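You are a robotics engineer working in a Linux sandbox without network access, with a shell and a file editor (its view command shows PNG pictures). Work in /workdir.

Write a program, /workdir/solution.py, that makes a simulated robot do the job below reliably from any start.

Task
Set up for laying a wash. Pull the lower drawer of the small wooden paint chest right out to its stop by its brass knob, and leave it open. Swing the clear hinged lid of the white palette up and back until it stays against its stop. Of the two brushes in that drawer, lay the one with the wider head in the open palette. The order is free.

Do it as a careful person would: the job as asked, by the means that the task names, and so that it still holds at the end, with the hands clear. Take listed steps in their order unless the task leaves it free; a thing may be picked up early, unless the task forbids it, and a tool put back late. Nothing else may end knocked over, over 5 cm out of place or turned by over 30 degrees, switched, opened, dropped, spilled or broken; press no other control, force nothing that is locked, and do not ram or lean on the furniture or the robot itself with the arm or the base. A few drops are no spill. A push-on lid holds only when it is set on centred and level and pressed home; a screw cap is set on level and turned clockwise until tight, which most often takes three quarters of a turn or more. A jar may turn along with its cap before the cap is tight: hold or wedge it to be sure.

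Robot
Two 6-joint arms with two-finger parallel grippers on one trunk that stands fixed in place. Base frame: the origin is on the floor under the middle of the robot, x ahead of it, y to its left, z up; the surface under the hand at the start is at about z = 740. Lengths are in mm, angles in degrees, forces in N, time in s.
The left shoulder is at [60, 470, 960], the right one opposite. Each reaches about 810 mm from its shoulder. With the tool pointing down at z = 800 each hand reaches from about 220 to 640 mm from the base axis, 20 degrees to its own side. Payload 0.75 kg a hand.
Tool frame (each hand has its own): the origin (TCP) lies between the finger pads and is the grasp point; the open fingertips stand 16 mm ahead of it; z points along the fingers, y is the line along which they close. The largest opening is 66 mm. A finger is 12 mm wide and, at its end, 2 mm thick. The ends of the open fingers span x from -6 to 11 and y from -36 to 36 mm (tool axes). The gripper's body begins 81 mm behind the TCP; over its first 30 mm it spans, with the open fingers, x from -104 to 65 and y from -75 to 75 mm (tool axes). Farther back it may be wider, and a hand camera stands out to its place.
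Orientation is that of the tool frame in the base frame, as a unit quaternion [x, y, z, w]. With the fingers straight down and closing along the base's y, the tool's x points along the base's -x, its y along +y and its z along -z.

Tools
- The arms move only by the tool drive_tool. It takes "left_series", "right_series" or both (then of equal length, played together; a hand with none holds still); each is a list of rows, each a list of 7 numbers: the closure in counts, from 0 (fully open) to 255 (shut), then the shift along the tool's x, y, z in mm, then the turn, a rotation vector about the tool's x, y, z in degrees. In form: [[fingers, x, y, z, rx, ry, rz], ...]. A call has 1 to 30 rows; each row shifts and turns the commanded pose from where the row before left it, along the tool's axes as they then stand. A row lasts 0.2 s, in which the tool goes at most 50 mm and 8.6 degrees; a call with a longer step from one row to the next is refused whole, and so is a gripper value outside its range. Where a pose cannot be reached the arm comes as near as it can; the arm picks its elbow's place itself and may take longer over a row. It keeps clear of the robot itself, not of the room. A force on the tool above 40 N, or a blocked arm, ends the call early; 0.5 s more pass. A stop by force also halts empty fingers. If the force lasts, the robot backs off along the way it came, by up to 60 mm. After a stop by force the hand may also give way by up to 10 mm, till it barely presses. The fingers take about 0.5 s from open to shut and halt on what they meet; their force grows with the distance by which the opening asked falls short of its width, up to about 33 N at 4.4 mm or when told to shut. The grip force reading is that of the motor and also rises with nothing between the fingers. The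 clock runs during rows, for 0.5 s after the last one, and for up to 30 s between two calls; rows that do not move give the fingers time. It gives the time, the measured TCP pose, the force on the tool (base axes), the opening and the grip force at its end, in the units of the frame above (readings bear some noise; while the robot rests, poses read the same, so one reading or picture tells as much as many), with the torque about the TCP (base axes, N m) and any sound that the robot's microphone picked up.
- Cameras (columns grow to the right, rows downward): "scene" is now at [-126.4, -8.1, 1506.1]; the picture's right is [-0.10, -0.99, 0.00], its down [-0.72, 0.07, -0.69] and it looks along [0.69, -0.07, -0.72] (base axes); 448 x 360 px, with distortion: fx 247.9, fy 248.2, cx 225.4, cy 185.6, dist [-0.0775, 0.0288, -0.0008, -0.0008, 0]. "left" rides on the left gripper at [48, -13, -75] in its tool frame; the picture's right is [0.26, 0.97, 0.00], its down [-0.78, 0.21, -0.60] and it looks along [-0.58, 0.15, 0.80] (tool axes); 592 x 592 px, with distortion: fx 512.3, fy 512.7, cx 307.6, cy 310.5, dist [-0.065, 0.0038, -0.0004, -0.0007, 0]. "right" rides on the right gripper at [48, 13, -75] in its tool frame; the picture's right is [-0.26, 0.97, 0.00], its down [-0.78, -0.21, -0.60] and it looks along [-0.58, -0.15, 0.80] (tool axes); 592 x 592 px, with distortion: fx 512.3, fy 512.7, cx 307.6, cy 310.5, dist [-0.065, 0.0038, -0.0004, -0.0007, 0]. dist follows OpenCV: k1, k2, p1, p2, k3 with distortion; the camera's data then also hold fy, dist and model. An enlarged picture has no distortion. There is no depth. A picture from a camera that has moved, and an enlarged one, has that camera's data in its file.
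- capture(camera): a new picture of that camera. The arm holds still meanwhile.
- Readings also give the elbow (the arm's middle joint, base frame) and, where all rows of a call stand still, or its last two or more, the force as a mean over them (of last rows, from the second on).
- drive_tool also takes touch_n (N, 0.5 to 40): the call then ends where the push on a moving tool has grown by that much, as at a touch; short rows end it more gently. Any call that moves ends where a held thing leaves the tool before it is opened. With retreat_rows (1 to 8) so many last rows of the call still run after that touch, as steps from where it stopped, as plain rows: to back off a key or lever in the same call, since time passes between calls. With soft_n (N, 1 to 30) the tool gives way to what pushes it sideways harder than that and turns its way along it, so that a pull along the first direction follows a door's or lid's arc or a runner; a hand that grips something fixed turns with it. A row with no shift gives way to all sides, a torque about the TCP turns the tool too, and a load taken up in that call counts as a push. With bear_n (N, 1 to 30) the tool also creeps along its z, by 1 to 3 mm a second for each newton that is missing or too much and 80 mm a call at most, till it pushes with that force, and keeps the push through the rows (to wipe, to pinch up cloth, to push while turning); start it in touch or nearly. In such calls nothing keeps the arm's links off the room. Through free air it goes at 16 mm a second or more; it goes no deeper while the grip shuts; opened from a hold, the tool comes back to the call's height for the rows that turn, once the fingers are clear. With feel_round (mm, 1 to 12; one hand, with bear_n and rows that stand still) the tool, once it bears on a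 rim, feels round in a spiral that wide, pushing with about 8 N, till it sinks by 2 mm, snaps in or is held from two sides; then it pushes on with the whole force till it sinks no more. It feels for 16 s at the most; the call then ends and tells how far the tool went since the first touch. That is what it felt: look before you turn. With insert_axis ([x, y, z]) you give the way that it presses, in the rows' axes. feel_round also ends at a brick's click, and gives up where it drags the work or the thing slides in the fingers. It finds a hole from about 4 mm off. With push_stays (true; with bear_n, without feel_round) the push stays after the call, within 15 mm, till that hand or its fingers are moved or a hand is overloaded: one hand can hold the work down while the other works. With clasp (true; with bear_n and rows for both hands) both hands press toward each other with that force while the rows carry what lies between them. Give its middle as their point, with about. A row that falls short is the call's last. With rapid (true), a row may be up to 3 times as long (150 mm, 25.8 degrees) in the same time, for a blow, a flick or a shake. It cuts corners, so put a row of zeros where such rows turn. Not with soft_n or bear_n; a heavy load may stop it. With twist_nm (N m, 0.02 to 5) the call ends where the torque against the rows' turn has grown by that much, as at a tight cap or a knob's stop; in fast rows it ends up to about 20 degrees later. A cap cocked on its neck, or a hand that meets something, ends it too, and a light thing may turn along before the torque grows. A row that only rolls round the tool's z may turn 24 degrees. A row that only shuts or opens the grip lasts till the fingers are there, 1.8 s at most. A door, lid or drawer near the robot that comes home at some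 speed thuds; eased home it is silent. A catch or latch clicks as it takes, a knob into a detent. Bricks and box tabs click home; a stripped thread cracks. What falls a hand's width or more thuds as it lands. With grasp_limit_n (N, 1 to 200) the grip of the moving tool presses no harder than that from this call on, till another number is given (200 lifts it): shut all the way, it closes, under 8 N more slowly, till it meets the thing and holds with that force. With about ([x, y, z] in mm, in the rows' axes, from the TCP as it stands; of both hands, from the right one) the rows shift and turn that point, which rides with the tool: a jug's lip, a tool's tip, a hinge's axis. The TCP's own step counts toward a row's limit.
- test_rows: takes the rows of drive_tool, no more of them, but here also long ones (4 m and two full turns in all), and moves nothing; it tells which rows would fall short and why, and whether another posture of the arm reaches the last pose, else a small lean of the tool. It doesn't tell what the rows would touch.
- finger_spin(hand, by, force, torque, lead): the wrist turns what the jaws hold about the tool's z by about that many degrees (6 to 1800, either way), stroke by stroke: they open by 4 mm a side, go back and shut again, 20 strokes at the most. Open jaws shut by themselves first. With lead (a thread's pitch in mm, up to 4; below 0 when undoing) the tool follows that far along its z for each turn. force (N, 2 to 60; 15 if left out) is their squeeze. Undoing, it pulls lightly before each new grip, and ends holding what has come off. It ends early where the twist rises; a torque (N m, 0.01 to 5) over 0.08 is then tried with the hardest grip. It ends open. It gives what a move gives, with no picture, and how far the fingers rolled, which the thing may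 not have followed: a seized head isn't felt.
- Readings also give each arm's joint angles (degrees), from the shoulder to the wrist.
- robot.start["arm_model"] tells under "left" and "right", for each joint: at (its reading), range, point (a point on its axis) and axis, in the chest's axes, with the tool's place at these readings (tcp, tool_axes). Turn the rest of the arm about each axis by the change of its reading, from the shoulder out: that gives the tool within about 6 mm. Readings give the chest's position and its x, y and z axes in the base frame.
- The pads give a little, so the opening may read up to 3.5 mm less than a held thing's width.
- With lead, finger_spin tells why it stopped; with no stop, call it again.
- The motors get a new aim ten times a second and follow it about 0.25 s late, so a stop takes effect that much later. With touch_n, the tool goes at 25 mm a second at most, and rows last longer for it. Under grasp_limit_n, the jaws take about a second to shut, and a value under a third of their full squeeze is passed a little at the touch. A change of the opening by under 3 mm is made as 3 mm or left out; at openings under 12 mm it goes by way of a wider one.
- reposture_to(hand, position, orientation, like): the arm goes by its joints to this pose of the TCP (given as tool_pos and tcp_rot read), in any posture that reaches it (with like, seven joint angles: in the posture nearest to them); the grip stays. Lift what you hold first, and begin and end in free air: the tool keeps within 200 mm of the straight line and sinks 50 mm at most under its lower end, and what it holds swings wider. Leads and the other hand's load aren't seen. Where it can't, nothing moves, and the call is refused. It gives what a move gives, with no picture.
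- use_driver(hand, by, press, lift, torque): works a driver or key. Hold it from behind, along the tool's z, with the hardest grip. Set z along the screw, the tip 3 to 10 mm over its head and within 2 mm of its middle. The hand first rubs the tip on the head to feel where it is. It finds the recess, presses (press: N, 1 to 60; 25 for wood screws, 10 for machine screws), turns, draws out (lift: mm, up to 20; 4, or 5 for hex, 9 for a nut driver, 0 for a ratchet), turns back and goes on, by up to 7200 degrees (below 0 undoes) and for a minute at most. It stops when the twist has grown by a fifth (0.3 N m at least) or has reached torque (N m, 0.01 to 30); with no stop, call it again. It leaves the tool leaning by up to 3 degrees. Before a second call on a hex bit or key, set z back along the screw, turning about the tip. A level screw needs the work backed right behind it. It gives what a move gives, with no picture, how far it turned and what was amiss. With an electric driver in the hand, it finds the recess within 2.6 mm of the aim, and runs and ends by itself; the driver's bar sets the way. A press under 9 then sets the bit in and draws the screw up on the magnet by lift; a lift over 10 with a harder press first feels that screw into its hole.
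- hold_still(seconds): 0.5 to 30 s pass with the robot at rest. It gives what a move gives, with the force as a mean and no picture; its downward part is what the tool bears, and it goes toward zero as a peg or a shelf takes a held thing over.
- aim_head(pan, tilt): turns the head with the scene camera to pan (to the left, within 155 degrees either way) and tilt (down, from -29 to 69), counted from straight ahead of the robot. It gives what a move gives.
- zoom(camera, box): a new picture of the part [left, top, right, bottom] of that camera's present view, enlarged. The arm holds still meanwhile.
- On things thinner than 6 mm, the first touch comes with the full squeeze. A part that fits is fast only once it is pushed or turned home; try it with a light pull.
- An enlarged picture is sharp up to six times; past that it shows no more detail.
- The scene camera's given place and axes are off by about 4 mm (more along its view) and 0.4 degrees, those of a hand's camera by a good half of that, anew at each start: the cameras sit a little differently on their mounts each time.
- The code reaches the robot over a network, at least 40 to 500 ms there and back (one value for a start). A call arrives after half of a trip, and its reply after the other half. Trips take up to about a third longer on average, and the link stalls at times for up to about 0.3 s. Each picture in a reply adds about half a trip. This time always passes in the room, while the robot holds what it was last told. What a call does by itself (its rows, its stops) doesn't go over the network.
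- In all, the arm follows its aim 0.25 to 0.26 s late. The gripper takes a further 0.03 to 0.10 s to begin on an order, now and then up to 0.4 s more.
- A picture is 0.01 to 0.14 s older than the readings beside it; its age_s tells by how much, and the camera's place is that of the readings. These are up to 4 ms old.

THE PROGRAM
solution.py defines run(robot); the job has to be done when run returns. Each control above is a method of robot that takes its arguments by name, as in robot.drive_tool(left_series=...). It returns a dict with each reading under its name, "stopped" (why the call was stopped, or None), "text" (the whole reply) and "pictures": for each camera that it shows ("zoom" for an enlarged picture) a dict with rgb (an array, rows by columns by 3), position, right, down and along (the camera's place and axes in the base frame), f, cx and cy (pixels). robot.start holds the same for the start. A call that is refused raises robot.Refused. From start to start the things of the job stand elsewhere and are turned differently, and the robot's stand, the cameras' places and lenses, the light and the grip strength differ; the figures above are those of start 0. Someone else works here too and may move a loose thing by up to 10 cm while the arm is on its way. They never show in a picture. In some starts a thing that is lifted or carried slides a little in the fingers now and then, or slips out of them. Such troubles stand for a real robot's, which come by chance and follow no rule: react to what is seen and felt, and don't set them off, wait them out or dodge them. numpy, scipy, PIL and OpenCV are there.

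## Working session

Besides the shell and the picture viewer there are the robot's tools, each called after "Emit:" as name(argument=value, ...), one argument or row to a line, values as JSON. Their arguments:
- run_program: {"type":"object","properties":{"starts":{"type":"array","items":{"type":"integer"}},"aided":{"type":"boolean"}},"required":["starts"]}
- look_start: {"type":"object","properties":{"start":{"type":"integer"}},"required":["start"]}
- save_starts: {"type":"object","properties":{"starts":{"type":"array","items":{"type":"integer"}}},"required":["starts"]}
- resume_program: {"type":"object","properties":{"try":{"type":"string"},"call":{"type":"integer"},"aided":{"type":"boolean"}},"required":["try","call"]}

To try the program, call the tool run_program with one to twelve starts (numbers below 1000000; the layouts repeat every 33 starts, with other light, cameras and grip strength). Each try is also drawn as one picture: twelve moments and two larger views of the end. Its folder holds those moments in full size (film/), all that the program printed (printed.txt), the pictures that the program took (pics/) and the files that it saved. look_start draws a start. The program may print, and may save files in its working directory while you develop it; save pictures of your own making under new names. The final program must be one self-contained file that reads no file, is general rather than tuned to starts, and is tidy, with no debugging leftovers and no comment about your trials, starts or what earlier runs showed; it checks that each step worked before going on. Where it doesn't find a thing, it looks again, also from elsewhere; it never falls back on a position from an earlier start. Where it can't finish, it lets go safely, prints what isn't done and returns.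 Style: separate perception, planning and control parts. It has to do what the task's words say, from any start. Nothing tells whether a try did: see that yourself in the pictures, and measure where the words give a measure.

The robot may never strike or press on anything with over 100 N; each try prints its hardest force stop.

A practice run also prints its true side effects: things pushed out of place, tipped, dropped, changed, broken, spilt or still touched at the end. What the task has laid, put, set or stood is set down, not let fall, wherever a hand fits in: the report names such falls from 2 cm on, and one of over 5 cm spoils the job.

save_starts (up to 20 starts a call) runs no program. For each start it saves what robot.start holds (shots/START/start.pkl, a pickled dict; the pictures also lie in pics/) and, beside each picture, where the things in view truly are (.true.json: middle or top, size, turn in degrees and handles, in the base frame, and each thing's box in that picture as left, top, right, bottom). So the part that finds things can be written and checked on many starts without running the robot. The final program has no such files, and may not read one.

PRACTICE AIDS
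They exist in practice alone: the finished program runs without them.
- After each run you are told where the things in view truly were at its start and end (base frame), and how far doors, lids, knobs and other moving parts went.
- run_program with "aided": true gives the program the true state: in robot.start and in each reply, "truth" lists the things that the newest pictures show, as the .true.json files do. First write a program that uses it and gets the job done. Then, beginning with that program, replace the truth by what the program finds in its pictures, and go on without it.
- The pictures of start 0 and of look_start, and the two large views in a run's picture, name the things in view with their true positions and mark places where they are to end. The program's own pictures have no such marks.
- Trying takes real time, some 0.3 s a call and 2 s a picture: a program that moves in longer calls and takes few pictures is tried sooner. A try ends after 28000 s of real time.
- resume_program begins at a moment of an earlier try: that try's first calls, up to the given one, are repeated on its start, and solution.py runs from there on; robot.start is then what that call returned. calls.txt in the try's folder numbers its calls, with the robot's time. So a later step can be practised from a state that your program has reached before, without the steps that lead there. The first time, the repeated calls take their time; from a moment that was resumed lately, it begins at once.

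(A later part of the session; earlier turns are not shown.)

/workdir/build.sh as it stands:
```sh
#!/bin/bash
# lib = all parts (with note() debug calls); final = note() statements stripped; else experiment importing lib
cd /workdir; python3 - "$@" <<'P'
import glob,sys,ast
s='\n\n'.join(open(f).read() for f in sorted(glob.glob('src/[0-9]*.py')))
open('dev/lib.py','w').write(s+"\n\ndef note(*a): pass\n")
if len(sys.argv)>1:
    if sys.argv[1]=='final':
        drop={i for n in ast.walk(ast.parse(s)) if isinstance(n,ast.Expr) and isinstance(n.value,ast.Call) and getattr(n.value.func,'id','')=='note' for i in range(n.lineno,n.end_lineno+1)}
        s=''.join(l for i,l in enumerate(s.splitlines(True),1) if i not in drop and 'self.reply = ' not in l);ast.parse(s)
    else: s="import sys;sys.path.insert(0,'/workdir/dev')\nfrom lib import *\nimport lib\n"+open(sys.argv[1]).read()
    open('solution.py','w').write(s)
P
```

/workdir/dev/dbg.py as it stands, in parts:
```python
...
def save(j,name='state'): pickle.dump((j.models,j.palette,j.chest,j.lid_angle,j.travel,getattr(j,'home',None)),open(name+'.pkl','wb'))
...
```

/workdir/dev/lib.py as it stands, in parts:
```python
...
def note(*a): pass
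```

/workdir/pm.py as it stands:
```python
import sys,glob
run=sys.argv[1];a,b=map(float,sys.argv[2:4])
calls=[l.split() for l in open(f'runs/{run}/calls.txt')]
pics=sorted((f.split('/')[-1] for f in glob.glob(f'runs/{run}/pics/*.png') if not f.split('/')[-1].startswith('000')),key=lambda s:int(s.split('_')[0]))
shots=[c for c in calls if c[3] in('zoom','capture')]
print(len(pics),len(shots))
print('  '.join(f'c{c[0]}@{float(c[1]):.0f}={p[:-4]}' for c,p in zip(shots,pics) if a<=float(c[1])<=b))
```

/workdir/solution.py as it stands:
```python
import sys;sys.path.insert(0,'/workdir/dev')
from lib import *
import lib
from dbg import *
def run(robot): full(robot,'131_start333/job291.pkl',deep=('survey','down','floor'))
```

Emit:
resume_program(
  try="127_start333",
  call=278,
  aided=true,
)

```text
start 333: the program ran to its end; ended at 977 s after 79 calls; force stops 0; side effects: none; picture: runs/133_start333/film.png
truly, at the start (base frame, mm): lower paint drawer middle [734.0, -241.0, 769.0], slid to 0.0 (shut 0.0, open 155.0); palette lid middle [391.0, 177.0, 784.0], turned to -0.0 degrees (shut 0.0, open 109.0); palette middle [392.0, 180.0, 756.0], turned -113.0 degrees
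truly, at the end (base frame, mm): lower paint drawer middle [577.0, -256.0, 769.0], slid to 154.9 (shut 0.0, open 155.0); palette lid middle [498.0, 334.0, 853.0], turned to 109.0 degrees (shut 0.0, open 109.0); wide wash brush middle [389.0, 196.0, 752.0], turned 177.0 degrees; palette middle [395.0, 187.0, 756.0], turned -125.0 degrees
truly, parts that move: lower paint drawer slides from 0 (shut) to 155 (open) mm: 0 at the start, 0 to 154.9 on the way, 154.9 at the end; palette lid turns from 0 (shut) to 109 (open) degrees: -0 at the start, -0 to 109 on the way, 109 at the end; upper paint drawer slides from 0 (shut) to 155 (open) mm: 0 at the start, 0 to 0 on the way, 0 at the end; easel frame turns from 0 (shut) to 7 (open) degrees: 0 at the start, 0 to 0 on the way, 0 at the end
Done.
```

```bash
cd /workdir; grep -v "^confirm\|^share\|^stop" runs/133_start333/notes.txt | cut -c1-170; cd dev; time (SLID=1 python3 t_over.py 2>&1 | cut -c1-120)
```

```text
clear 130.9 
travel 0.23 0.03 
survey <394 186 y-124.4> <625 -248 y5.3> 109.0 157.0 #5 T[395 185 756 y-125.0 t0 lid 109.0 dr 154.9]
brush 756.0 [<607 -231 y-84.0> 13.0] 
brush 744.0 
brush 756.0 [<601 -233 y-82.0> 12.0] 
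brush 756.0 [<601 -234 y-84.0> 16.0] 
brush 744.0 
brush 744.0 
rest [-3.3 -2.4 -0.27] [485.4 -114.2 820.0] [351.5 -123.8 766.0] 
fallen <477 -127 y180.0> <420 -119 y-175.9> [0.19 31.0] 
sight 0.29 0.00 
pick l23 -0.50 
floor [-2.1 4.5 -7.4] T[395 185 756 y-125.0 t0 lid 109.0 dr 154.9]
hold left 9.0 
hold left 9.0 
lay l23 
hold left 9.0 
hold left 9.0 
down [1.7 -1.8 3.0] T[395 185 756 y-125.0 t0 lid 109.0 dr 154.9]
clear 131.0 
travel 0.23 0.03 
survey <394 188 y-124.6> <625 -248 y5.3> 109.0 156.0 #73 T[395 187 756 y-125.0 t0 lid 109.0 dr 154.9]
brush 756.0 [<607 -231 y-84.0> 13.0] 
brush 744.0 [<422 195 y178.0> 2.0] 
 0/0  Done 11s | move x112 y-20..252 z1099 end(113,244,750) len896
 1/0  Done 43s M[face0.79 x330 z980 h-25 r90]22/21 | hand x77 y27..282 z1052 end(170,282,980) len697 | move x163 y249..4
 2/0  Done 36s M[face0.79 x420 z900 h25 r270]23/22 | hand x116 y-39..242 z961 end(116,242,900) len529 | move x89 y235..3
 3/0  Done 43s M[face0.79 x420 z900 h25 r270]23/23 | hand x183 y-42..227 z967 end(183,227,900) len563 | move x172 y222..
 4/0  Done 52s | move x111 y-28..328 z870 end(112,327,750) len551
 5/0  Done 48s M[face0.83 x420 z900 h-25 r300]24/22 | hand x178 y-48..267 z960 end(238,267,881) len565 | move x171 y261.
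 7/0  Done 32s M[face0.94 x420 z1060 h-25 r120]19/19 | hand x159 y-49..187 z1121 end(192,187,1079) len684 | move x153 y1
 9/0  Done 7s | move x170 y-32..359 z1023 end(195,328,750) len921
10/0  Done 4s | move x118 y-13..273 z906 end(119,250,750) len544
11/0  Done 41s M[face0.98 x470 z900 h25 r300]22/23 | hand x127 y-71..236 z1146 end(131,236,881) len973 | move x133 y230.
12/0  Done 37s M[face0.83 x330 z900 h25 r270]22/23 | hand x98 y-66..287 z940 end(98,287,900) len569 | move x100 y283..46
13/0  Done 37s M[face0.78 x420 z900 h-25 r90]23/22 | hand x206 y52..199 z1045 end(235,192,900) len687 | move x143 y142..
14/0  Done 29s M[face0.96 x470 z980 h25 r300]21/22 | hand x231 y-39..286 z1030 end(231,286,961) len530 | move x227 y274.
15/0  Done 22s M[face0.83 x420 z900 h-25 r300]24/22 | hand x85 y-47..203 z951 end(148,203,881) len640 | move x108 y197..
16/0  Done 9s | move x122 y-79..303 z872 end(122,303,750) len579
17/0  Done 25s | move x88 y-95..398 z945 end(146,391,750) len887
18/0  Done 32s M[face0.76 x470 z900 h25 r270]22/23 | hand x218 y-33..284 z1116 end(218,284,900) len858 | move x196 y277.
19/0  Done 6s | move x191 y-23..306 z870 end(192,306,750) len488
20/0  Done 31s M[face0.97 x520 z900 h25 r300]22/23 | hand x181 y-30..230 z1148 end(186,230,881) len948 | move x123 y226.
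21/0  Done 14s | move x167 y-25..207 z875 end(168,207,750) len423
22/0  Done 7s | move x114 y-26..253 z871 end(114,252,750) len485
23/0  Done 6s | move x171 y-13..284 z878 end(203,266,750) len524
24/0  Done 35s M[face0.99 x420 z900 h25 r300]22/23 | hand x137 y-69..236 z1071 end(141,236,881) len834 | move x95 y230..
25/0  Done 5s | move x145 y-25..196 z871 end(146,196,750) len430
26/0  Done 12s | move x96 y-25..231 z869 end(96,231,750) len476
27/0  Done 40s M[face0.78 x420 z900 h25 r270]23/23 | hand x183 y8..227 z946 end(183,227,900) len449 | move x182 y222..46
28/0  Done 26s M[face0.99 x420 z900 h25 r300]22/23 | hand x101 y-28..183 z1066 end(142,183,881) len826 | move x98 y178..
29/0  Done 42s M[face0.75 x470 z980 h0 r0]22/21 | hand x207 y-25..253 z1087 end(218,253,942) len787 | move x204 y241..41
30/0  Done 10s | move x162 y-24..301 z869 end(162,301,750) len494
31/0  Done 26s M[face0.94 x420 z900 h-25 r150]21/20 | hand x126 y-96..243 z1022 end(130,243,933) len781 | move x124 y237
32/0  Done 48s M[face0.95 x420 z1060 h-25 r120]18/19 | hand x184 y-58..187 z1079 end(194,187,1079) len603 | move x192 y1
real	7m8.658s
user	13m13.271s
sys	0m9.752s
```

```bash
cd /workdir; ./build.sh final; awk 'length>120' solution.py; grep -c "note(" solution.py; python3 - <<'E'
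import ast,re,builtins
s=open('solution.py').read();t=ast.parse(s)
names={n.id for n in ast.walk(t) if isinstance(n,ast.Name) and isinstance(n.ctx,ast.Load)}|{n.attr for n in ast.walk(t) if isinstance(n,ast.Attribute)}
defs=[n.name for n in ast.walk(t) if isinstance(n,(ast.FunctionDef,ast.ClassDef))]+[x.id for n in t.body if isinstance(n,ast.Assign) for x in ast.walk(n.targets[0]) if isinstance(x,ast.Name)]
print('unused',[d for d in defs if d not in names and not d.startswith('__') and d!='run'])
E
cp solution.py bak/solution_ctx15b.py; mkdir -p bak/ctx15b; cp src/*.py bak/ctx15b/
```

```text
0
unused []
```

Emit:
run_program(
  starts=[341,342,343,344,345,346,347,348,349,350,351,352],
)

```text
start 341: the program ran to its end; ended at 796 s after 276 calls; force stops 2, the hardest at 40 N; side effects: none; picture: runs/134_start341/film.png
truly, at the start (base frame, mm): lower paint drawer middle [835.0, -240.0, 769.0], slid to 0.0 (shut 0.0, open 155.0); palette lid middle [508.0, 198.0, 784.0], turned to -0.0 degrees (shut 0.0, open 109.0); palette middle [508.0, 201.0, 756.0], turned -87.0 degrees
truly, at the end (base frame, mm): lower paint drawer middle [676.0, -256.0, 769.0], slid to 155.0 (shut 0.0, open 155.0); palette lid middle [498.0, 379.0, 853.0], turned to 109.0 degrees (shut 0.0, open 109.0); wide wash brush middle [482.0, 196.0, 751.0], turned 156.0 degrees; palette middle [508.0, 199.0, 756.0], turned -87.0 degrees
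truly, parts that move: lower paint drawer slides from 0 (shut) to 155 (open) mm: 0 at the start, 0 to 155 on the way, 155 at the end; palette lid turns from 0 (shut) to 109 (open) degrees: -0 at the start, -0 to 109 on the way, 109 at the end; upper paint drawer slides from 0 (shut) to 155 (open) mm: 0 at the start, 0 to 0 on the way, 0 at the end; easel frame turns from 0 (shut) to 7 (open) degrees: 0 at the start, 0 to 0 on the way, 0 at the end
Done.

start 342: the program ran to its end; ended at 731 s after 247 calls; force stops 0; side effects: none; picture: runs/134_start342/film.png
truly, at the start (base frame, mm): lower paint drawer middle [735.0, -290.0, 769.0], slid to 0.0 (shut 0.0, open 155.0); palette lid middle [394.0, 142.0, 784.0], turned to -0.0 degrees (shut 0.0, open 109.0); palette middle [397.0, 143.0, 756.0], turned -161.0 degrees
truly, at the end (base frame, mm): lower paint drawer middle [576.0, -306.0, 769.0], slid to 154.7 (shut 0.0, open 155.0); palette lid middle [565.0, 204.0, 853.0], turned to 109.0 degrees (shut 0.0, open 109.0); wide wash brush middle [394.0, 155.0, 752.0], turned 140.0 degrees; palette middle [396.0, 140.0, 756.0], turned -159.0 degrees
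truly, parts that move: lower paint drawer slides from 0 (shut) to 155 (open) mm: 0 at the start, 0 to 155 on the way, 154.7 at the end; palette lid turns from 0 (shut) to 109 (open) degrees: -0 at the start, -0 to 109 on the way, 109 at the end; upper paint drawer slides from 0 (shut) to 155 (open) mm: 0 at the start, 0 to 0 on the way, 0 at the end
Done.

start 343: the program ran to its end; ended at 832 s after 301 calls; force stops 0; side effects: none; picture: runs/134_start343/film.png
truly, at the start (base frame, mm): lower paint drawer middle [734.0, -191.0, 769.0], slid to 0.0 (shut 0.0, open 155.0); palette lid middle [390.0, 104.0, 784.0], turned to -0.0 degrees (shut 0.0, open 109.0); palette middle [387.0, 103.0, 756.0], turned 32.0 degrees
truly, at the end (base frame, mm): lower paint drawer middle [578.0, -205.0, 769.0], slid to 154.5 (shut 0.0, open 155.0); palette lid middle [224.0, 102.0, 853.0], turned to 109.0 degrees (shut 0.0, open 109.0); wide wash brush middle [405.0, 118.0, 751.0], turned 130.0 degrees; palette middle [402.0, 134.0, 756.0], turned 10.0 degrees
truly, parts that move: lower paint drawer slides from 0 (shut) to 155 (open) mm: 0 at the start, 0 to 155 on the way, 154.5 at the end; palette lid turns from 0 (shut) to 109 (open) degrees: -0 at the start, -0 to 109 on the way, 109 at the end; upper paint drawer slides from 0 (shut) to 155 (open) mm: 0 at the start, 0 to 0 on the way, 0 at the end; dryer switch slides from 0 (shut) to 12 (open) mm: 0 at the start, 0 to 0 on the way, 0 at the end
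Done.

start 344: the program ran to its end; ended at 859 s after 275 calls; force stops 0; side effects: none; picture: runs/134_start344/film.png
truly, at the start (base frame, mm): lower paint drawer middle [734.0, -291.0, 769.0], slid to 0.0 (shut 0.0, open 155.0); palette lid middle [417.0, 100.0, 784.0], turned to -0.0 degrees (shut 0.0, open 109.0); palette middle [414.0, 99.0, 756.0], turned 28.0 degrees
truly, at the end (base frame, mm): lower paint drawer middle [581.0, -303.0, 769.0], slid to 152.2 (shut 0.0, open 155.0); palette lid middle [265.0, 16.0, 853.0], turned to 109.0 degrees (shut 0.0, open 109.0); wide wash brush middle [432.0, 80.0, 751.0], turned -46.0 degrees; palette middle [428.0, 95.0, 756.0], turned 26.0 degrees
truly, parts that move: lower paint drawer slides from 0 (shut) to 155 (open) mm: 0 at the start, 0 to 155 on the way, 152.2 at the end; palette lid turns from 0 (shut) to 109 (open) degrees: -0 at the start, -0 to 109 on the way, 109 at the end; upper paint drawer slides from 0 (shut) to 155 (open) mm: 0 at the start, 0 to 0 on the way, 0 at the end
Done.

start 345: the program ran to its end; ended at 767 s after 249 calls; force stops 0; side effects: none; picture: runs/134_start345/film.png
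truly, at the start (base frame, mm): lower paint drawer middle [784.0, -191.0, 769.0], slid to 0.0 (shut 0.0, open 155.0); palette lid middle [414.0, 217.0, 784.0], turned to -0.0 degrees (shut 0.0, open 109.0); palette middle [416.0, 220.0, 756.0], turned -128.0 degrees
truly, at the end (base frame, mm): lower paint drawer middle [628.0, -207.0, 769.0], slid to 154.0 (shut 0.0, open 155.0); palette lid middle [523.0, 361.0, 853.0], turned to 109.0 degrees (shut 0.0, open 109.0); wide wash brush middle [406.0, 225.0, 750.0], turned 142.0 degrees; palette middle [414.0, 218.0, 756.0], turned -127.0 degrees
truly, parts that move: lower paint drawer slides from 0 (shut) to 155 (open) mm: 0 at the start, 0 to 155 on the way, 154 at the end; palette lid turns from 0 (shut) to 109 (open) degrees: -0 at the start, -0 to 109 on the way, 109 at the end; upper paint drawer slides from 0 (shut) to 155 (open) mm: 0 at the start, 0 to 0 on the way, 0 at the end
Done.

start 346: the program ran to its end; ended at 815 s after 287 calls; force stops 1, the hardest at 43 N; side effects: none; picture: runs/134_start346/film.png
truly, at the start (base frame, mm): lower paint drawer middle [785.0, -240.0, 769.0], slid to 0.0 (shut 0.0, open 155.0); palette lid middle [403.0, 29.0, 784.0], turned to -0.0 degrees (shut 0.0, open 109.0); palette middle [404.0, 32.0, 756.0], turned -110.0 degrees
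truly, at the end (base frame, mm): lower paint drawer middle [629.0, -256.0, 769.0], slid to 154.0 (shut 0.0, open 155.0); palette lid middle [445.0, 219.0, 853.0], turned to 109.0 degrees (shut 0.0, open 109.0); wide wash brush middle [364.0, 54.0, 750.0], turned -50.0 degrees; palette middle [383.0, 49.0, 756.0], turned -110.0 degrees
truly, parts that move: lower paint drawer slides from 0 (shut) to 155 (open) mm: 0 at the start, 0 to 155 on the way, 154 at the end; palette lid turns from 0 (shut) to 109 (open) degrees: -0 at the start, -0 to 109 on the way, 109 at the end; upper paint drawer slides from 0 (shut) to 155 (open) mm: 0 at the start, 0 to 0 on the way, 0 at the end; bucket handle turns from -36 (shut) to 100 (open) degrees: -36 at the start, -36 to -36 on the way, -36 at the end
Trouble: stopped in row 10 (left hand): the force on the tool passed its limit at 43 N (the readings are from after the stop); the commanded pose is now the measured one
Done.

start 347: the program ran to its end; ended at 746 s after 265 calls; force stops 0; side effects: none; picture: runs/134_start347/film.png
truly, at the start (base frame, mm): lower paint drawer middle [784.0, -341.0, 769.0], slid to 0.0 (shut 0.0, open 155.0); palette lid middle [380.0, 41.0, 784.0], turned to -0.0 degrees (shut 0.0, open 109.0); palette middle [380.0, 44.0, 756.0], turned -93.0 degrees
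truly, at the end (base frame, mm): lower paint drawer middle [627.0, -354.0, 769.0], slid to 154.8 (shut 0.0, open 155.0); palette lid middle [366.0, 207.0, 853.0], turned to 109.0 degrees (shut 0.0, open 109.0); wide wash brush middle [406.0, 28.0, 750.0], turned -15.0 degrees; palette middle [418.0, 34.0, 756.0], turned -73.0 degrees
truly, parts that move: lower paint drawer slides from 0 (shut) to 155 (open) mm: 0 at the start, 0 to 155 on the way, 154.8 at the end; palette lid turns from 0 (shut) to 109 (open) degrees: -0 at the start, -0 to 109 on the way, 109 at the end; upper paint drawer slides from 0 (shut) to 155 (open) mm: 0 at the start, 0 to 0 on the way, 0 at the end
Done.

start 348: the program ran to its end; ended at 581 s after 223 calls; force stops 0; side effects: none; picture: runs/134_start348/film.png
truly, at the start (base frame, mm): lower paint drawer middle [734.0, -291.0, 769.0], slid to 0.0 (shut 0.0, open 155.0); palette lid middle [468.0, 75.0, 784.0], turned to -0.0 degrees (shut 0.0, open 109.0); palette middle [471.0, 76.0, 756.0], turned -173.0 degrees
truly, at the end (base frame, mm): lower paint drawer middle [577.0, -305.0, 769.0], slid to 154.5 (shut 0.0, open 155.0); palette lid middle [649.0, 103.0, 853.0], turned to 109.0 degrees (shut 0.0, open 109.0); wide wash brush middle [445.0, 90.0, 751.0], turned -98.0 degrees; palette middle [471.0, 78.0, 756.0], turned -172.0 degrees
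truly, parts that move: lower paint drawer slides from 0 (shut) to 155 (open) mm: 0 at the start, 0 to 155 on the way, 154.5 at the end; palette lid turns from 0 (shut) to 109 (open) degrees: -0 at the start, -0 to 109 on the way, 109 at the end; upper paint drawer slides from 0 (shut) to 155 (open) mm: 0 at the start, 0 to 0 on the way, 0 at the end
Done.

start 349: the program ran to its end; ended at 864 s after 281 calls; force stops 0; side effects: none; picture: runs/134_start349/film.png
truly, at the start (base frame, mm): lower paint drawer middle [784.0, -291.0, 769.0], slid to 0.0 (shut 0.0, open 155.0); palette lid middle [461.0, 19.0, 784.0], turned to -0.0 degrees (shut 0.0, open 109.0); palette middle [458.0, 18.0, 756.0], turned 28.0 degrees
truly, at the end (base frame, mm): lower paint drawer middle [627.0, -305.0, 769.0], slid to 154.4 (shut 0.0, open 155.0); palette lid middle [296.0, -73.0, 853.0], turned to 109.0 degrees (shut 0.0, open 109.0); wide wash brush middle [431.0, 2.0, 750.0], turned -57.0 degrees; palette middle [445.0, 28.0, 756.0], turned 34.0 degrees
truly, parts that move: lower paint drawer slides from 0 (shut) to 155 (open) mm: 0 at the start, 0 to 155 on the way, 154.4 at the end; palette lid turns from 0 (shut) to 109 (open) degrees: -0 at the start, -0 to 109 on the way, 109 at the end; upper paint drawer slides from 0 (shut) to 155 (open) mm: 0 at the start, 0 to 0 on the way, 0 at the end; dryer switch slides from 0 (shut) to 12 (open) mm: 0 at the start, 0 to 0 on the way, 0 at the end
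Done.

start 350: the program ran to its end; ended at 1023 s after 351 calls; force stops 1, the hardest at 40 N; side effects: none; picture: runs/134_start350/film.png
truly, at the start (base frame, mm): lower paint drawer middle [835.0, -240.0, 769.0], slid to 0.0 (shut 0.0, open 155.0); palette lid middle [451.0, 180.0, 784.0], turned to -0.0 degrees (shut 0.0, open 109.0); palette middle [448.0, 180.0, 756.0], turned -2.0 degrees
truly, at the end (base frame, mm): lower paint drawer middle [677.0, -256.0, 769.0], slid to 154.5 (shut 0.0, open 155.0); palette lid middle [252.0, 135.0, 853.0], turned to 109.0 degrees (shut 0.0, open 109.0); wide wash brush middle [430.0, 176.0, 751.0], turned 138.0 degrees; palette middle [422.0, 193.0, 756.0], turned 19.0 degrees
truly, parts that move: lower paint drawer slides from 0 (shut) to 155 (open) mm: 0 at the start, 0 to 155 on the way, 154.5 at the end; palette lid turns from 0 (shut) to 109 (open) degrees: -0 at the start, -0 to 109 on the way, 109 at the end; upper paint drawer slides from 0 (shut) to 155 (open) mm: 0 at the start, 0 to 0 on the way, 0 at the end; easel frame turns from 0 (shut) to 7 (open) degrees: 0 at the start, 0 to 0 on the way, 0 at the end
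Trouble: stopped in row 12 (left hand): the force on the tool passed its limit at 40 N (the readings are from after the stop); the commanded pose is now the measured one
Done.

start 351: the program ran to its end; ended at 830 s after 302 calls; force stops 0; side effects: none; picture: runs/134_start351/film.png
truly, at the start (base frame, mm): lower paint drawer middle [735.0, -240.0, 769.0], slid to 0.0 (shut 0.0, open 155.0); palette lid middle [374.0, -25.0, 784.0], turned to -0.0 degrees (shut 0.0, open 109.0); palette middle [371.0, -26.0, 756.0], turned 12.0 degrees
truly, at the end (base frame, mm): lower paint drawer middle [578.0, -255.0, 769.0], slid to 155.0 (shut 0.0, open 155.0); palette lid middle [179.0, -43.0, 853.0], turned to 109.0 degrees (shut 0.0, open 109.0); wide wash brush middle [356.0, -47.0, 751.0], turned -101.0 degrees; palette middle [359.0, -41.0, 756.0], turned 1.0 degrees
truly, parts that move: lower paint drawer slides from 0 (shut) to 155 (open) mm: 0 at the start, 0 to 155 on the way, 155 at the end; palette lid turns from 0 (shut) to 109 (open) degrees: -0 at the start, -0 to 109 on the way, 109 at the end; upper paint drawer slides from 0 (shut) to 155 (open) mm: 0 at the start, 0 to 0 on the way, 0 at the end; dryer switch slides from 0 (shut) to 12 (open) mm: 0 at the start, 0 to 0 on the way, 0 at the end
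Done.

start 352: the program ran to its end; ended at 727 s after 255 calls; force stops 0; side effects: none; picture: runs/134_start352/film.png
truly, at the start (base frame, mm): lower paint drawer middle [784.0, -191.0, 769.0], slid to 0.0 (shut 0.0, open 155.0); palette lid middle [394.0, 16.0, 784.0], turned to -0.0 degrees (shut 0.0, open 109.0); palette middle [396.0, 18.0, 756.0], turned -141.0 degrees
truly, at the end (base frame, mm): lower paint drawer middle [628.0, -206.0, 769.0], slid to 154.8 (shut 0.0, open 155.0); palette lid middle [475.0, 213.0, 853.0], turned to 109.0 degrees (shut 0.0, open 109.0); wide wash brush middle [364.0, 64.0, 750.0], turned -62.0 degrees; palette middle [381.0, 58.0, 756.0], turned -121.0 degrees
truly, parts that move: lower paint drawer slides from 0 (shut) to 155 (open) mm: 0 at the start, 0 to 155 on the way, 154.8 at the end; palette lid turns from 0 (shut) to 109 (open) degrees: -0 at the start, -0 to 109 on the way, 109 at the end; upper paint drawer slides from 0 (shut) to 155 (open) mm: 0 at the start, 0 to 0 on the way, 0 at the end; bucket handle turns from -36 (shut) to 100 (open) degrees: -36 at the start, -36 to -36 on the way, -36 at the end
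Done.
```

```bash
cd /workdir; cmp solution.py bak/solution_ctx15b.py && echo same; python3 - <<'E'
from PIL import Image,ImageDraw
import glob
W=Image.new('RGB',(4*448,3*300))
for i,s in enumerate(range(341,353)):
    f=sorted(glob.glob(f'runs/134_start{s}/film/*.png'))[-1]
    im=Image.open(f).convert('RGB');w,h=im.size
    im=im.crop((int(w*.2),int(h*.22),int(w*.82),int(h*.74))).resize((448,300),Image.LANCZOS)
    ImageDraw.Draw(im).text((4,4),str(s),fill='yellow');W.paste(im,((i%4)*448,(i//4)*300))
W.save('/tmp/m.png')
E
```

```text
same
```

View /tmp/m.png

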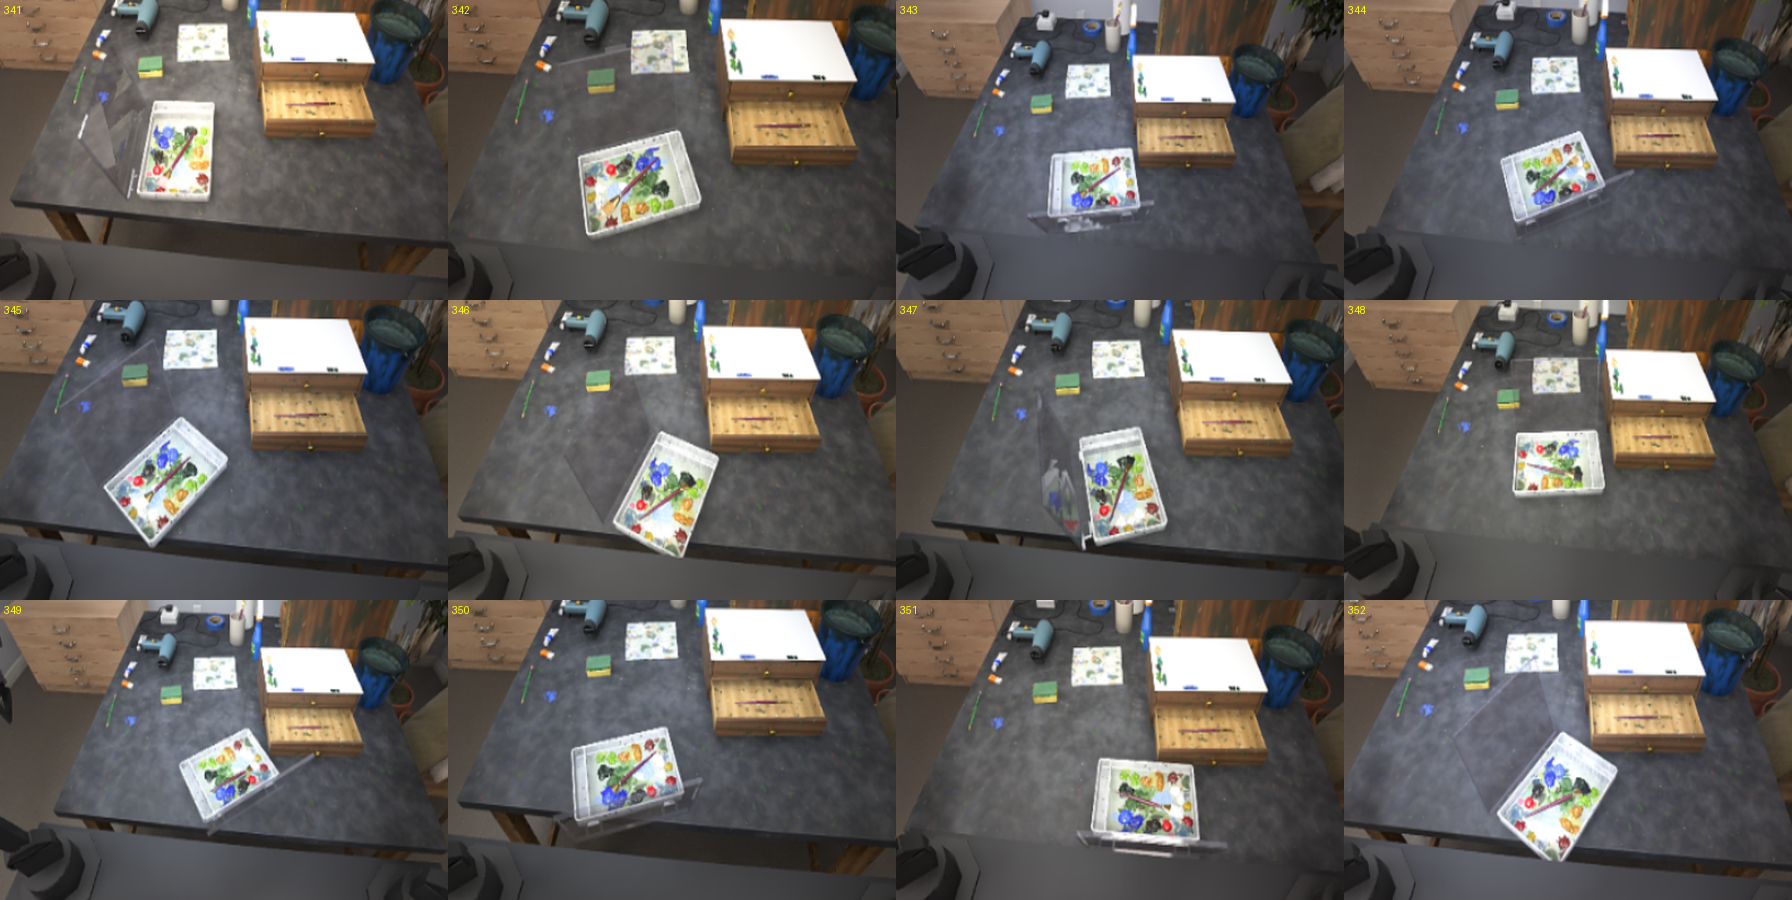

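Emit:
run_program(
  starts=[353,354,355,356,357,358,359,360,361,362,363,364],
)

```text
start 353: the program ran to its end; ended at 729 s after 284 calls; force stops 0; side effects: none; picture: runs/135_start353/film.png
truly, at the start (base frame, mm): lower paint drawer middle [734.0, -241.0, 769.0], slid to 0.0 (shut 0.0, open 155.0); palette lid middle [417.0, -8.0, 784.0], turned to -0.0 degrees (shut 0.0, open 109.0); palette middle [414.0, -7.0, 756.0], turned -11.0 degrees
truly, at the end (base frame, mm): lower paint drawer middle [579.0, -255.0, 769.0], slid to 153.8 (shut 0.0, open 155.0); palette lid middle [194.0, 17.0, 853.0], turned to 109.0 degrees (shut 0.0, open 109.0); wide wash brush middle [367.0, -19.0, 752.0], turned -66.0 degrees; palette middle [373.0, -3.0, 756.0], turned -6.0 degrees
truly, parts that move: lower paint drawer slides from 0 (shut) to 155 (open) mm: 0 at the start, 0 to 155 on the way, 153.8 at the end; palette lid turns from 0 (shut) to 109 (open) degrees: -0 at the start, -0 to 109 on the way, 109 at the end; upper paint drawer slides from 0 (shut) to 155 (open) mm: 0 at the start, 0 to 0 on the way, 0 at the end; easel frame turns from 0 (shut) to 7 (open) degrees: 0 at the start, 0 to 0 on the way, 0 at the end
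Done.

start 354: the program ran to its end; ended at 847 s after 286 calls; force stops 0; side effects: none; picture: runs/135_start354/film.png
truly, at the start (base frame, mm): lower paint drawer middle [784.0, -241.0, 769.0], slid to 0.0 (shut 0.0, open 155.0); palette lid middle [406.0, 148.0, 784.0], turned to -0.0 degrees (shut 0.0, open 109.0); palette middle [407.0, 151.0, 756.0], turned -106.0 degrees
truly, at the end (base frame, mm): lower paint drawer middle [628.0, -254.0, 769.0], slid to 153.7 (shut 0.0, open 155.0); palette lid middle [484.0, 315.0, 853.0], turned to 109.0 degrees (shut 0.0, open 109.0); wide wash brush middle [388.0, 170.0, 751.0], turned 137.0 degrees; palette middle [401.0, 155.0, 756.0], turned -117.0 degrees
truly, parts that move: lower paint drawer slides from 0 (shut) to 155 (open) mm: 0 at the start, 0 to 155 on the way, 153.7 at the end; palette lid turns from 0 (shut) to 109 (open) degrees: -0 at the start, -0 to 109 on the way, 109 at the end; upper paint drawer slides from 0 (shut) to 155 (open) mm: 0 at the start, 0 to 0 on the way, 0 at the end; easel frame turns from 0 (shut) to 7 (open) degrees: 0 at the start, 0 to 0 on the way, 0 at the end
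Done.

start 355: the program ran to its end; ended at 650 s after 239 calls; force stops 0; side effects: none; picture: runs/135_start355/film.png
truly, at the start (base frame, mm): lower paint drawer middle [784.0, -191.0, 769.0], slid to 0.0 (shut 0.0, open 155.0); palette lid middle [432.0, 18.0, 784.0], turned to -0.0 degrees (shut 0.0, open 109.0); palette middle [429.0, 17.0, 756.0], turned 27.0 degrees
truly, at the end (base frame, mm): lower paint drawer middle [628.0, -206.0, 769.0], slid to 154.2 (shut 0.0, open 155.0); palette lid middle [214.0, 0.0, 853.0], turned to 109.0 degrees (shut 0.0, open 109.0); wide wash brush middle [394.0, -8.0, 752.0], turned -57.0 degrees; palette middle [394.0, 10.0, 756.0], turned 3.0 degrees
truly, parts that move: lower paint drawer slides from 0 (shut) to 155 (open) mm: 0 at the start, 0 to 155 on the way, 154.2 at the end; palette lid turns from 0 (shut) to 109 (open) degrees: -0 at the start, -0 to 109 on the way, 109 at the end; upper paint drawer slides from 0 (shut) to 155 (open) mm: 0 at the start, 0 to 0 on the way, 0 at the end
Done.

start 356: the program ran to its end; ended at 823 s after 271 calls; force stops 0; side effects: none; picture: runs/135_start356/film.png
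truly, at the start (base frame, mm): lower paint drawer middle [784.0, -241.0, 769.0], slid to 0.0 (shut 0.0, open 155.0); palette lid middle [391.0, -38.0, 784.0], turned to -0.0 degrees (shut 0.0, open 109.0); palette middle [391.0, -35.0, 756.0], turned -90.0 degrees
truly, at the end (base frame, mm): lower paint drawer middle [628.0, -255.0, 769.0], slid to 153.7 (shut 0.0, open 155.0); palette lid middle [340.0, 171.0, 853.0], turned to 109.0 degrees (shut 0.0, open 109.0); wide wash brush middle [388.0, 0.0, 752.0], turned -130.0 degrees; palette middle [402.0, 2.0, 756.0], turned -70.0 degrees
truly, parts that move: lower paint drawer slides from 0 (shut) to 155 (open) mm: 0 at the start, 0 to 155 on the way, 153.7 at the end; palette lid turns from 0 (shut) to 109 (open) degrees: -0 at the start, -0 to 109 on the way, 109 at the end; upper paint drawer slides from 0 (shut) to 155 (open) mm: 0 at the start, 0 to 0 on the way, 0 at the end; bucket handle turns from -36 (shut) to 100 (open) degrees: -36 at the start, -36 to -36 on the way, -36 at the end
Done.

start 357: the program ran to its end; ended at 741 s after 265 calls; force stops 0; side effects: none; picture: runs/135_start357/film.png
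truly, at the start (base frame, mm): lower paint drawer middle [734.0, -241.0, 769.0], slid to 0.0 (shut 0.0, open 155.0); palette lid middle [401.0, 205.0, 784.0], turned to -0.0 degrees (shut 0.0, open 109.0); palette middle [403.0, 207.0, 756.0], turned -142.0 degrees
truly, at the end (base frame, mm): lower paint drawer middle [579.0, -255.0, 769.0], slid to 153.9 (shut 0.0, open 155.0); palette lid middle [545.0, 319.0, 853.0], turned to 109.0 degrees (shut 0.0, open 109.0); wide wash brush middle [400.0, 220.0, 750.0], turned 144.0 degrees; palette middle [403.0, 208.0, 756.0], turned -142.0 degrees
truly, parts that move: lower paint drawer slides from 0 (shut) to 155 (open) mm: 0 at the start, 0 to 155 on the way, 153.9 at the end; palette lid turns from 0 (shut) to 109 (open) degrees: -0 at the start, -0 to 109 on the way, 109 at the end; upper paint drawer slides from 0 (shut) to 155 (open) mm: 0 at the start, 0 to 0 on the way, 0 at the end; easel frame turns from 0 (shut) to 7 (open) degrees: 0 at the start, 0 to 0 on the way, 0 at the end
Done.

start 358: the program ran to its end; ended at 1002 s after 370 calls; force stops 0; side effects: none; picture: runs/135_start358/film.png
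truly, at the start (base frame, mm): lower paint drawer middle [784.0, -191.0, 769.0], slid to 0.0 (shut 0.0, open 155.0); palette lid middle [407.0, 170.0, 784.0], turned to -0.0 degrees (shut 0.0, open 109.0); palette middle [410.0, 170.0, 756.0], turned 174.0 degrees
truly, at the end (base frame, mm): lower paint drawer middle [627.0, -207.0, 769.0], slid to 155.0 (shut 0.0, open 155.0); palette lid middle [580.0, 100.0, 853.0], turned to 109.0 degrees (shut 0.0, open 109.0); wide wash brush middle [423.0, 178.0, 752.0], turned 95.0 degrees; palette middle [416.0, 175.0, 756.0], turned 155.0 degrees
truly, parts that move: lower paint drawer slides from 0 (shut) to 155 (open) mm: 0 at the start, 0 to 155 on the way, 155 at the end; palette lid turns from 0 (shut) to 109 (open) degrees: -0 at the start, -0 to 109 on the way, 109 at the end; upper paint drawer slides from 0 (shut) to 155 (open) mm: 0 at the start, 0 to 0 on the way, 0 at the end
Done.

start 359: the program ran to its end; ended at 765 s after 278 calls; force stops 0; side effects: none; picture: runs/135_start359/film.png
truly, at the start (base frame, mm): lower paint drawer middle [785.0, -240.0, 769.0], slid to 0.0 (shut 0.0, open 155.0); palette lid middle [476.0, 153.0, 784.0], turned to -0.0 degrees (shut 0.0, open 109.0); palette middle [475.0, 156.0, 756.0], turned -65.0 degrees
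truly, at the end (base frame, mm): lower paint drawer middle [628.0, -256.0, 769.0], slid to 154.1 (shut 0.0, open 155.0); palette lid middle [400.0, 318.0, 853.0], turned to 109.0 degrees (shut 0.0, open 109.0); wide wash brush middle [474.0, 140.0, 750.0], turned 176.0 degrees; palette middle [476.0, 155.0, 756.0], turned -65.0 degrees
truly, parts that move: lower paint drawer slides from 0 (shut) to 155 (open) mm: 0 at the start, 0 to 155 on the way, 154.1 at the end; palette lid turns from 0 (shut) to 109 (open) degrees: -0 at the start, -0 to 109 on the way, 109 at the end; upper paint drawer slides from 0 (shut) to 155 (open) mm: 0 at the start, 0 to 0 on the way, 0 at the end; easel frame turns from 0 (shut) to 7 (open) degrees: 0 at the start, 0 to 0 on the way, 0 at the end
Done.

start 360: the program ran to its end; ended at 1037 s after 350 calls; force stops 0; side effects: none; picture: runs/135_start360/film.png
truly, at the start (base frame, mm): lower paint drawer middle [784.0, -241.0, 769.0], slid to 0.0 (shut 0.0, open 155.0); palette lid middle [411.0, 72.0, 784.0], turned to -0.0 degrees (shut 0.0, open 109.0); palette middle [408.0, 72.0, 756.0], turned 3.0 degrees
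truly, at the end (base frame, mm): lower paint drawer middle [627.0, -255.0, 769.0], slid to 154.9 (shut 0.0, open 155.0); palette lid middle [270.0, -4.0, 853.0], turned to 109.0 degrees (shut 0.0, open 109.0); wide wash brush middle [440.0, 57.0, 751.0], turned -46.0 degrees; palette middle [432.0, 74.0, 756.0], turned 26.0 degrees
truly, parts that move: lower paint drawer slides from 0 (shut) to 155 (open) mm: 0 at the start, 0 to 155 on the way, 154.9 at the end; palette lid turns from 0 (shut) to 109 (open) degrees: -0 at the start, -0 to 109 on the way, 109 at the end; upper paint drawer slides from 0 (shut) to 155 (open) mm: 0 at the start, 0 to 0 on the way, 0 at the end; easel frame turns from 0 (shut) to 7 (open) degrees: 0 at the start, 0 to 0 on the way, 0 at the end
Trouble: a hand is held up on its way
Done.

start 361: the program ran to its end; ended at 755 s after 276 calls; force stops 1, the hardest at 40 N; side effects: none; picture: runs/135_start361/film.png
truly, at the start (base frame, mm): lower paint drawer middle [834.0, -241.0, 769.0], slid to 0.0 (shut 0.0, open 155.0); palette lid middle [556.0, 156.0, 784.0], turned to -0.0 degrees (shut 0.0, open 109.0); palette middle [555.0, 159.0, 756.0], turned -62.0 degrees
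truly, at the end (base frame, mm): lower paint drawer middle [678.0, -255.0, 769.0], slid to 153.1 (shut 0.0, open 155.0); palette lid middle [483.0, 320.0, 853.0], turned to 109.0 degrees (shut 0.0, open 109.0); wide wash brush middle [549.0, 146.0, 750.0], turned 176.0 degrees; palette middle [562.0, 158.0, 756.0], turned -64.0 degrees
truly, parts that move: lower paint drawer slides from 0 (shut) to 155 (open) mm: 0 at the start, 0 to 155 on the way, 153.1 at the end; palette lid turns from 0 (shut) to 109 (open) degrees: -0 at the start, -0 to 109 on the way, 109 at the end; upper paint drawer slides from 0 (shut) to 155 (open) mm: 0 at the start, 0 to 0 on the way, 0 at the end
Trouble: stopped in row 8 (right hand): the force on the tool passed its limit at 40 N (the readings are from after the stop); the commanded pose is now the measured one
Done.

start 362: the program ran to its end; ended at 1021 s after 365 calls; force stops 2, the hardest at 40 N; side effects: none; picture: runs/135_start362/film.png
truly, at the start (base frame, mm): lower paint drawer middle [784.0, -191.0, 769.0], slid to 0.0 (shut 0.0, open 155.0); palette lid middle [444.0, 141.0, 784.0], turned to -0.0 degrees (shut 0.0, open 109.0); palette middle [444.0, 138.0, 756.0], turned 83.0 degrees
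truly, at the end (base frame, mm): lower paint drawer middle [629.0, -205.0, 769.0], slid to 155.0 (shut 0.0, open 155.0); palette lid middle [479.0, -22.0, 853.0], turned to 109.0 degrees (shut 0.0, open 109.0); wide wash brush middle [450.0, 166.0, 750.0], turned 162.0 degrees; palette middle [443.0, 154.0, 756.0], turned 102.0 degrees
truly, parts that move: lower paint drawer slides from 0 (shut) to 155 (open) mm: 0 at the start, 0 to 155 on the way, 155 at the end; palette lid turns from 0 (shut) to 109 (open) degrees: -0 at the start, -0 to 109 on the way, 109 at the end; upper paint drawer slides from 0 (shut) to 155 (open) mm: 0 at the start, 0 to 0 on the way, 0 at the end
Trouble: stopped in row 16 (right hand): the force on the tool passed its limit at 40 N (the readings are from after the stop); the commanded pose is now the measured one
Trouble: stopped in row 14 (right hand): the force on the tool passed its limit at 40 N (the readings are from after the stop); the commanded pose is now the measured one
Done.

start 363: the program ran to its end; ended at 772 s after 279 calls; force stops 0; side effects: none; picture: runs/135_start363/film.png
truly, at the start (base frame, mm): lower paint drawer middle [835.0, -290.0, 769.0], slid to 0.0 (shut 0.0, open 155.0); palette lid middle [444.0, -77.0, 784.0], turned to -0.0 degrees (shut 0.0, open 109.0); palette middle [447.0, -77.0, 756.0], turned 175.0 degrees
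truly, at the end (base frame, mm): lower paint drawer middle [676.0, -306.0, 769.0], slid to 155.0 (shut 0.0, open 155.0); palette lid middle [574.0, -130.0, 853.0], turned to 109.0 degrees (shut 0.0, open 109.0); wide wash brush middle [416.0, -42.0, 750.0], turned -142.0 degrees; palette middle [407.0, -62.0, 756.0], turned 158.0 degrees
truly, parts that move: lower paint drawer slides from 0 (shut) to 155 (open) mm: 0 at the start, 0 to 155 on the way, 155 at the end; palette lid turns from 0 (shut) to 109 (open) degrees: -0 at the start, -0 to 109 on the way, 109 at the end; upper paint drawer slides from 0 (shut) to 155 (open) mm: 0 at the start, 0 to 0 on the way, 0 at the end
Trouble: stopped in row 7 (right hand): the held thing left the tool; the commanded pose is now the measured one
Done.

start 364: the program ran to its end; ended at 815 s after 268 calls; force stops 0; side effects: none; picture: runs/135_start364/film.png
truly, at the start (base frame, mm): lower paint drawer middle [734.0, -291.0, 769.0], slid to 0.0 (shut 0.0, open 155.0); palette lid middle [421.0, 100.0, 784.0], turned to -0.0 degrees (shut 0.0, open 109.0); palette middle [419.0, 103.0, 756.0], turned -55.0 degrees
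truly, at the end (base frame, mm): lower paint drawer middle [580.0, -305.0, 769.0], slid to 153.0 (shut 0.0, open 155.0); palette lid middle [335.0, 259.0, 853.0], turned to 109.0 degrees (shut 0.0, open 109.0); wide wash brush middle [424.0, 68.0, 753.0], turned 33.0 degrees; palette middle [428.0, 105.0, 756.0], turned -59.0 degrees
truly, parts that move: lower paint drawer slides from 0 (shut) to 155 (open) mm: 0 at the start, 0 to 155 on the way, 153 at the end; palette lid turns from 0 (shut) to 109 (open) degrees: -0 at the start, -0 to 109 on the way, 109 at the end; upper paint drawer slides from 0 (shut) to 155 (open) mm: 0 at the start, 0 to 0 on the way, 0 at the end; easel frame turns from 0 (shut) to 7 (open) degrees: 0 at the start, 0 to 0 on the way, 0 at the end
Done.
```

```bash
cd /workdir; cmp solution.py bak/solution_ctx15b.py && echo same; grep -n -i "start [0-9]\|trial\|layout\|TODO\|debug" solution.py; python3 pm.py 135_start363 380 700 | cut -c1-900; python3 - <<'E'
from PIL import Image,ImageDraw
import glob
W=Image.new('RGB',(4*448,3*300))
for i,s in enumerate(range(353,365)):
    f=sorted(glob.glob(f'runs/135_start{s}/film/*.png'))[-1]
    im=Image.open(f).convert('RGB');w,h=im.size
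    im=im.crop((int(w*.2),int(h*.22),int(w*.82),int(h*.74))).resize((448,300),Image.LANCZOS)
    ImageDraw.Draw(im).text((4,4),str(s),fill='yellow');W.paste(im,((i%4)*448,(i//4)*300))
W.save('/tmp/m.png')
E
```

```text
same
97 97
c128@389=161_zoom  c138@425=172_zoom  c139@426=173_zoom  c140@426=175_scene  c141@427=176_zoom  c142@428=177_zoom  c143@428=178_zoom  c152@454=188_right  c153@454=189_zoom  c161@478=198_zoom  c164@486=201_zoom  c166@492=203_zoom  c168@497=205_zoom  c170@500=207_zoom  c172@502=209_zoom  c179@525=217_zoom  c180@526=218_zoom  c181@526=219_zoom  c182@527=220_zoom  c187@541=226_right  c188@542=227_zoom  c193@554=232_zoom  c195@556=234_zoom  c197@559=236_zoom  c199@562=239_zoom  c201@565=241_zoom  c207@584=247_zoom  c208@584=248_zoom  c209@585=249_zoom  c210@585=250_zoom  c211@586=251_zoom  c215@596=256_zoom  c220@609=261_zoom  c224@620=265_zoom  c227@628=269_zoom  c234@658=277_zoom  c235@658=278_zoom  c236@659=279_zoom  c237@659=280_zoom  c238@659=281_zoom  c239@660=282_zoom  c245@677=288_right
```

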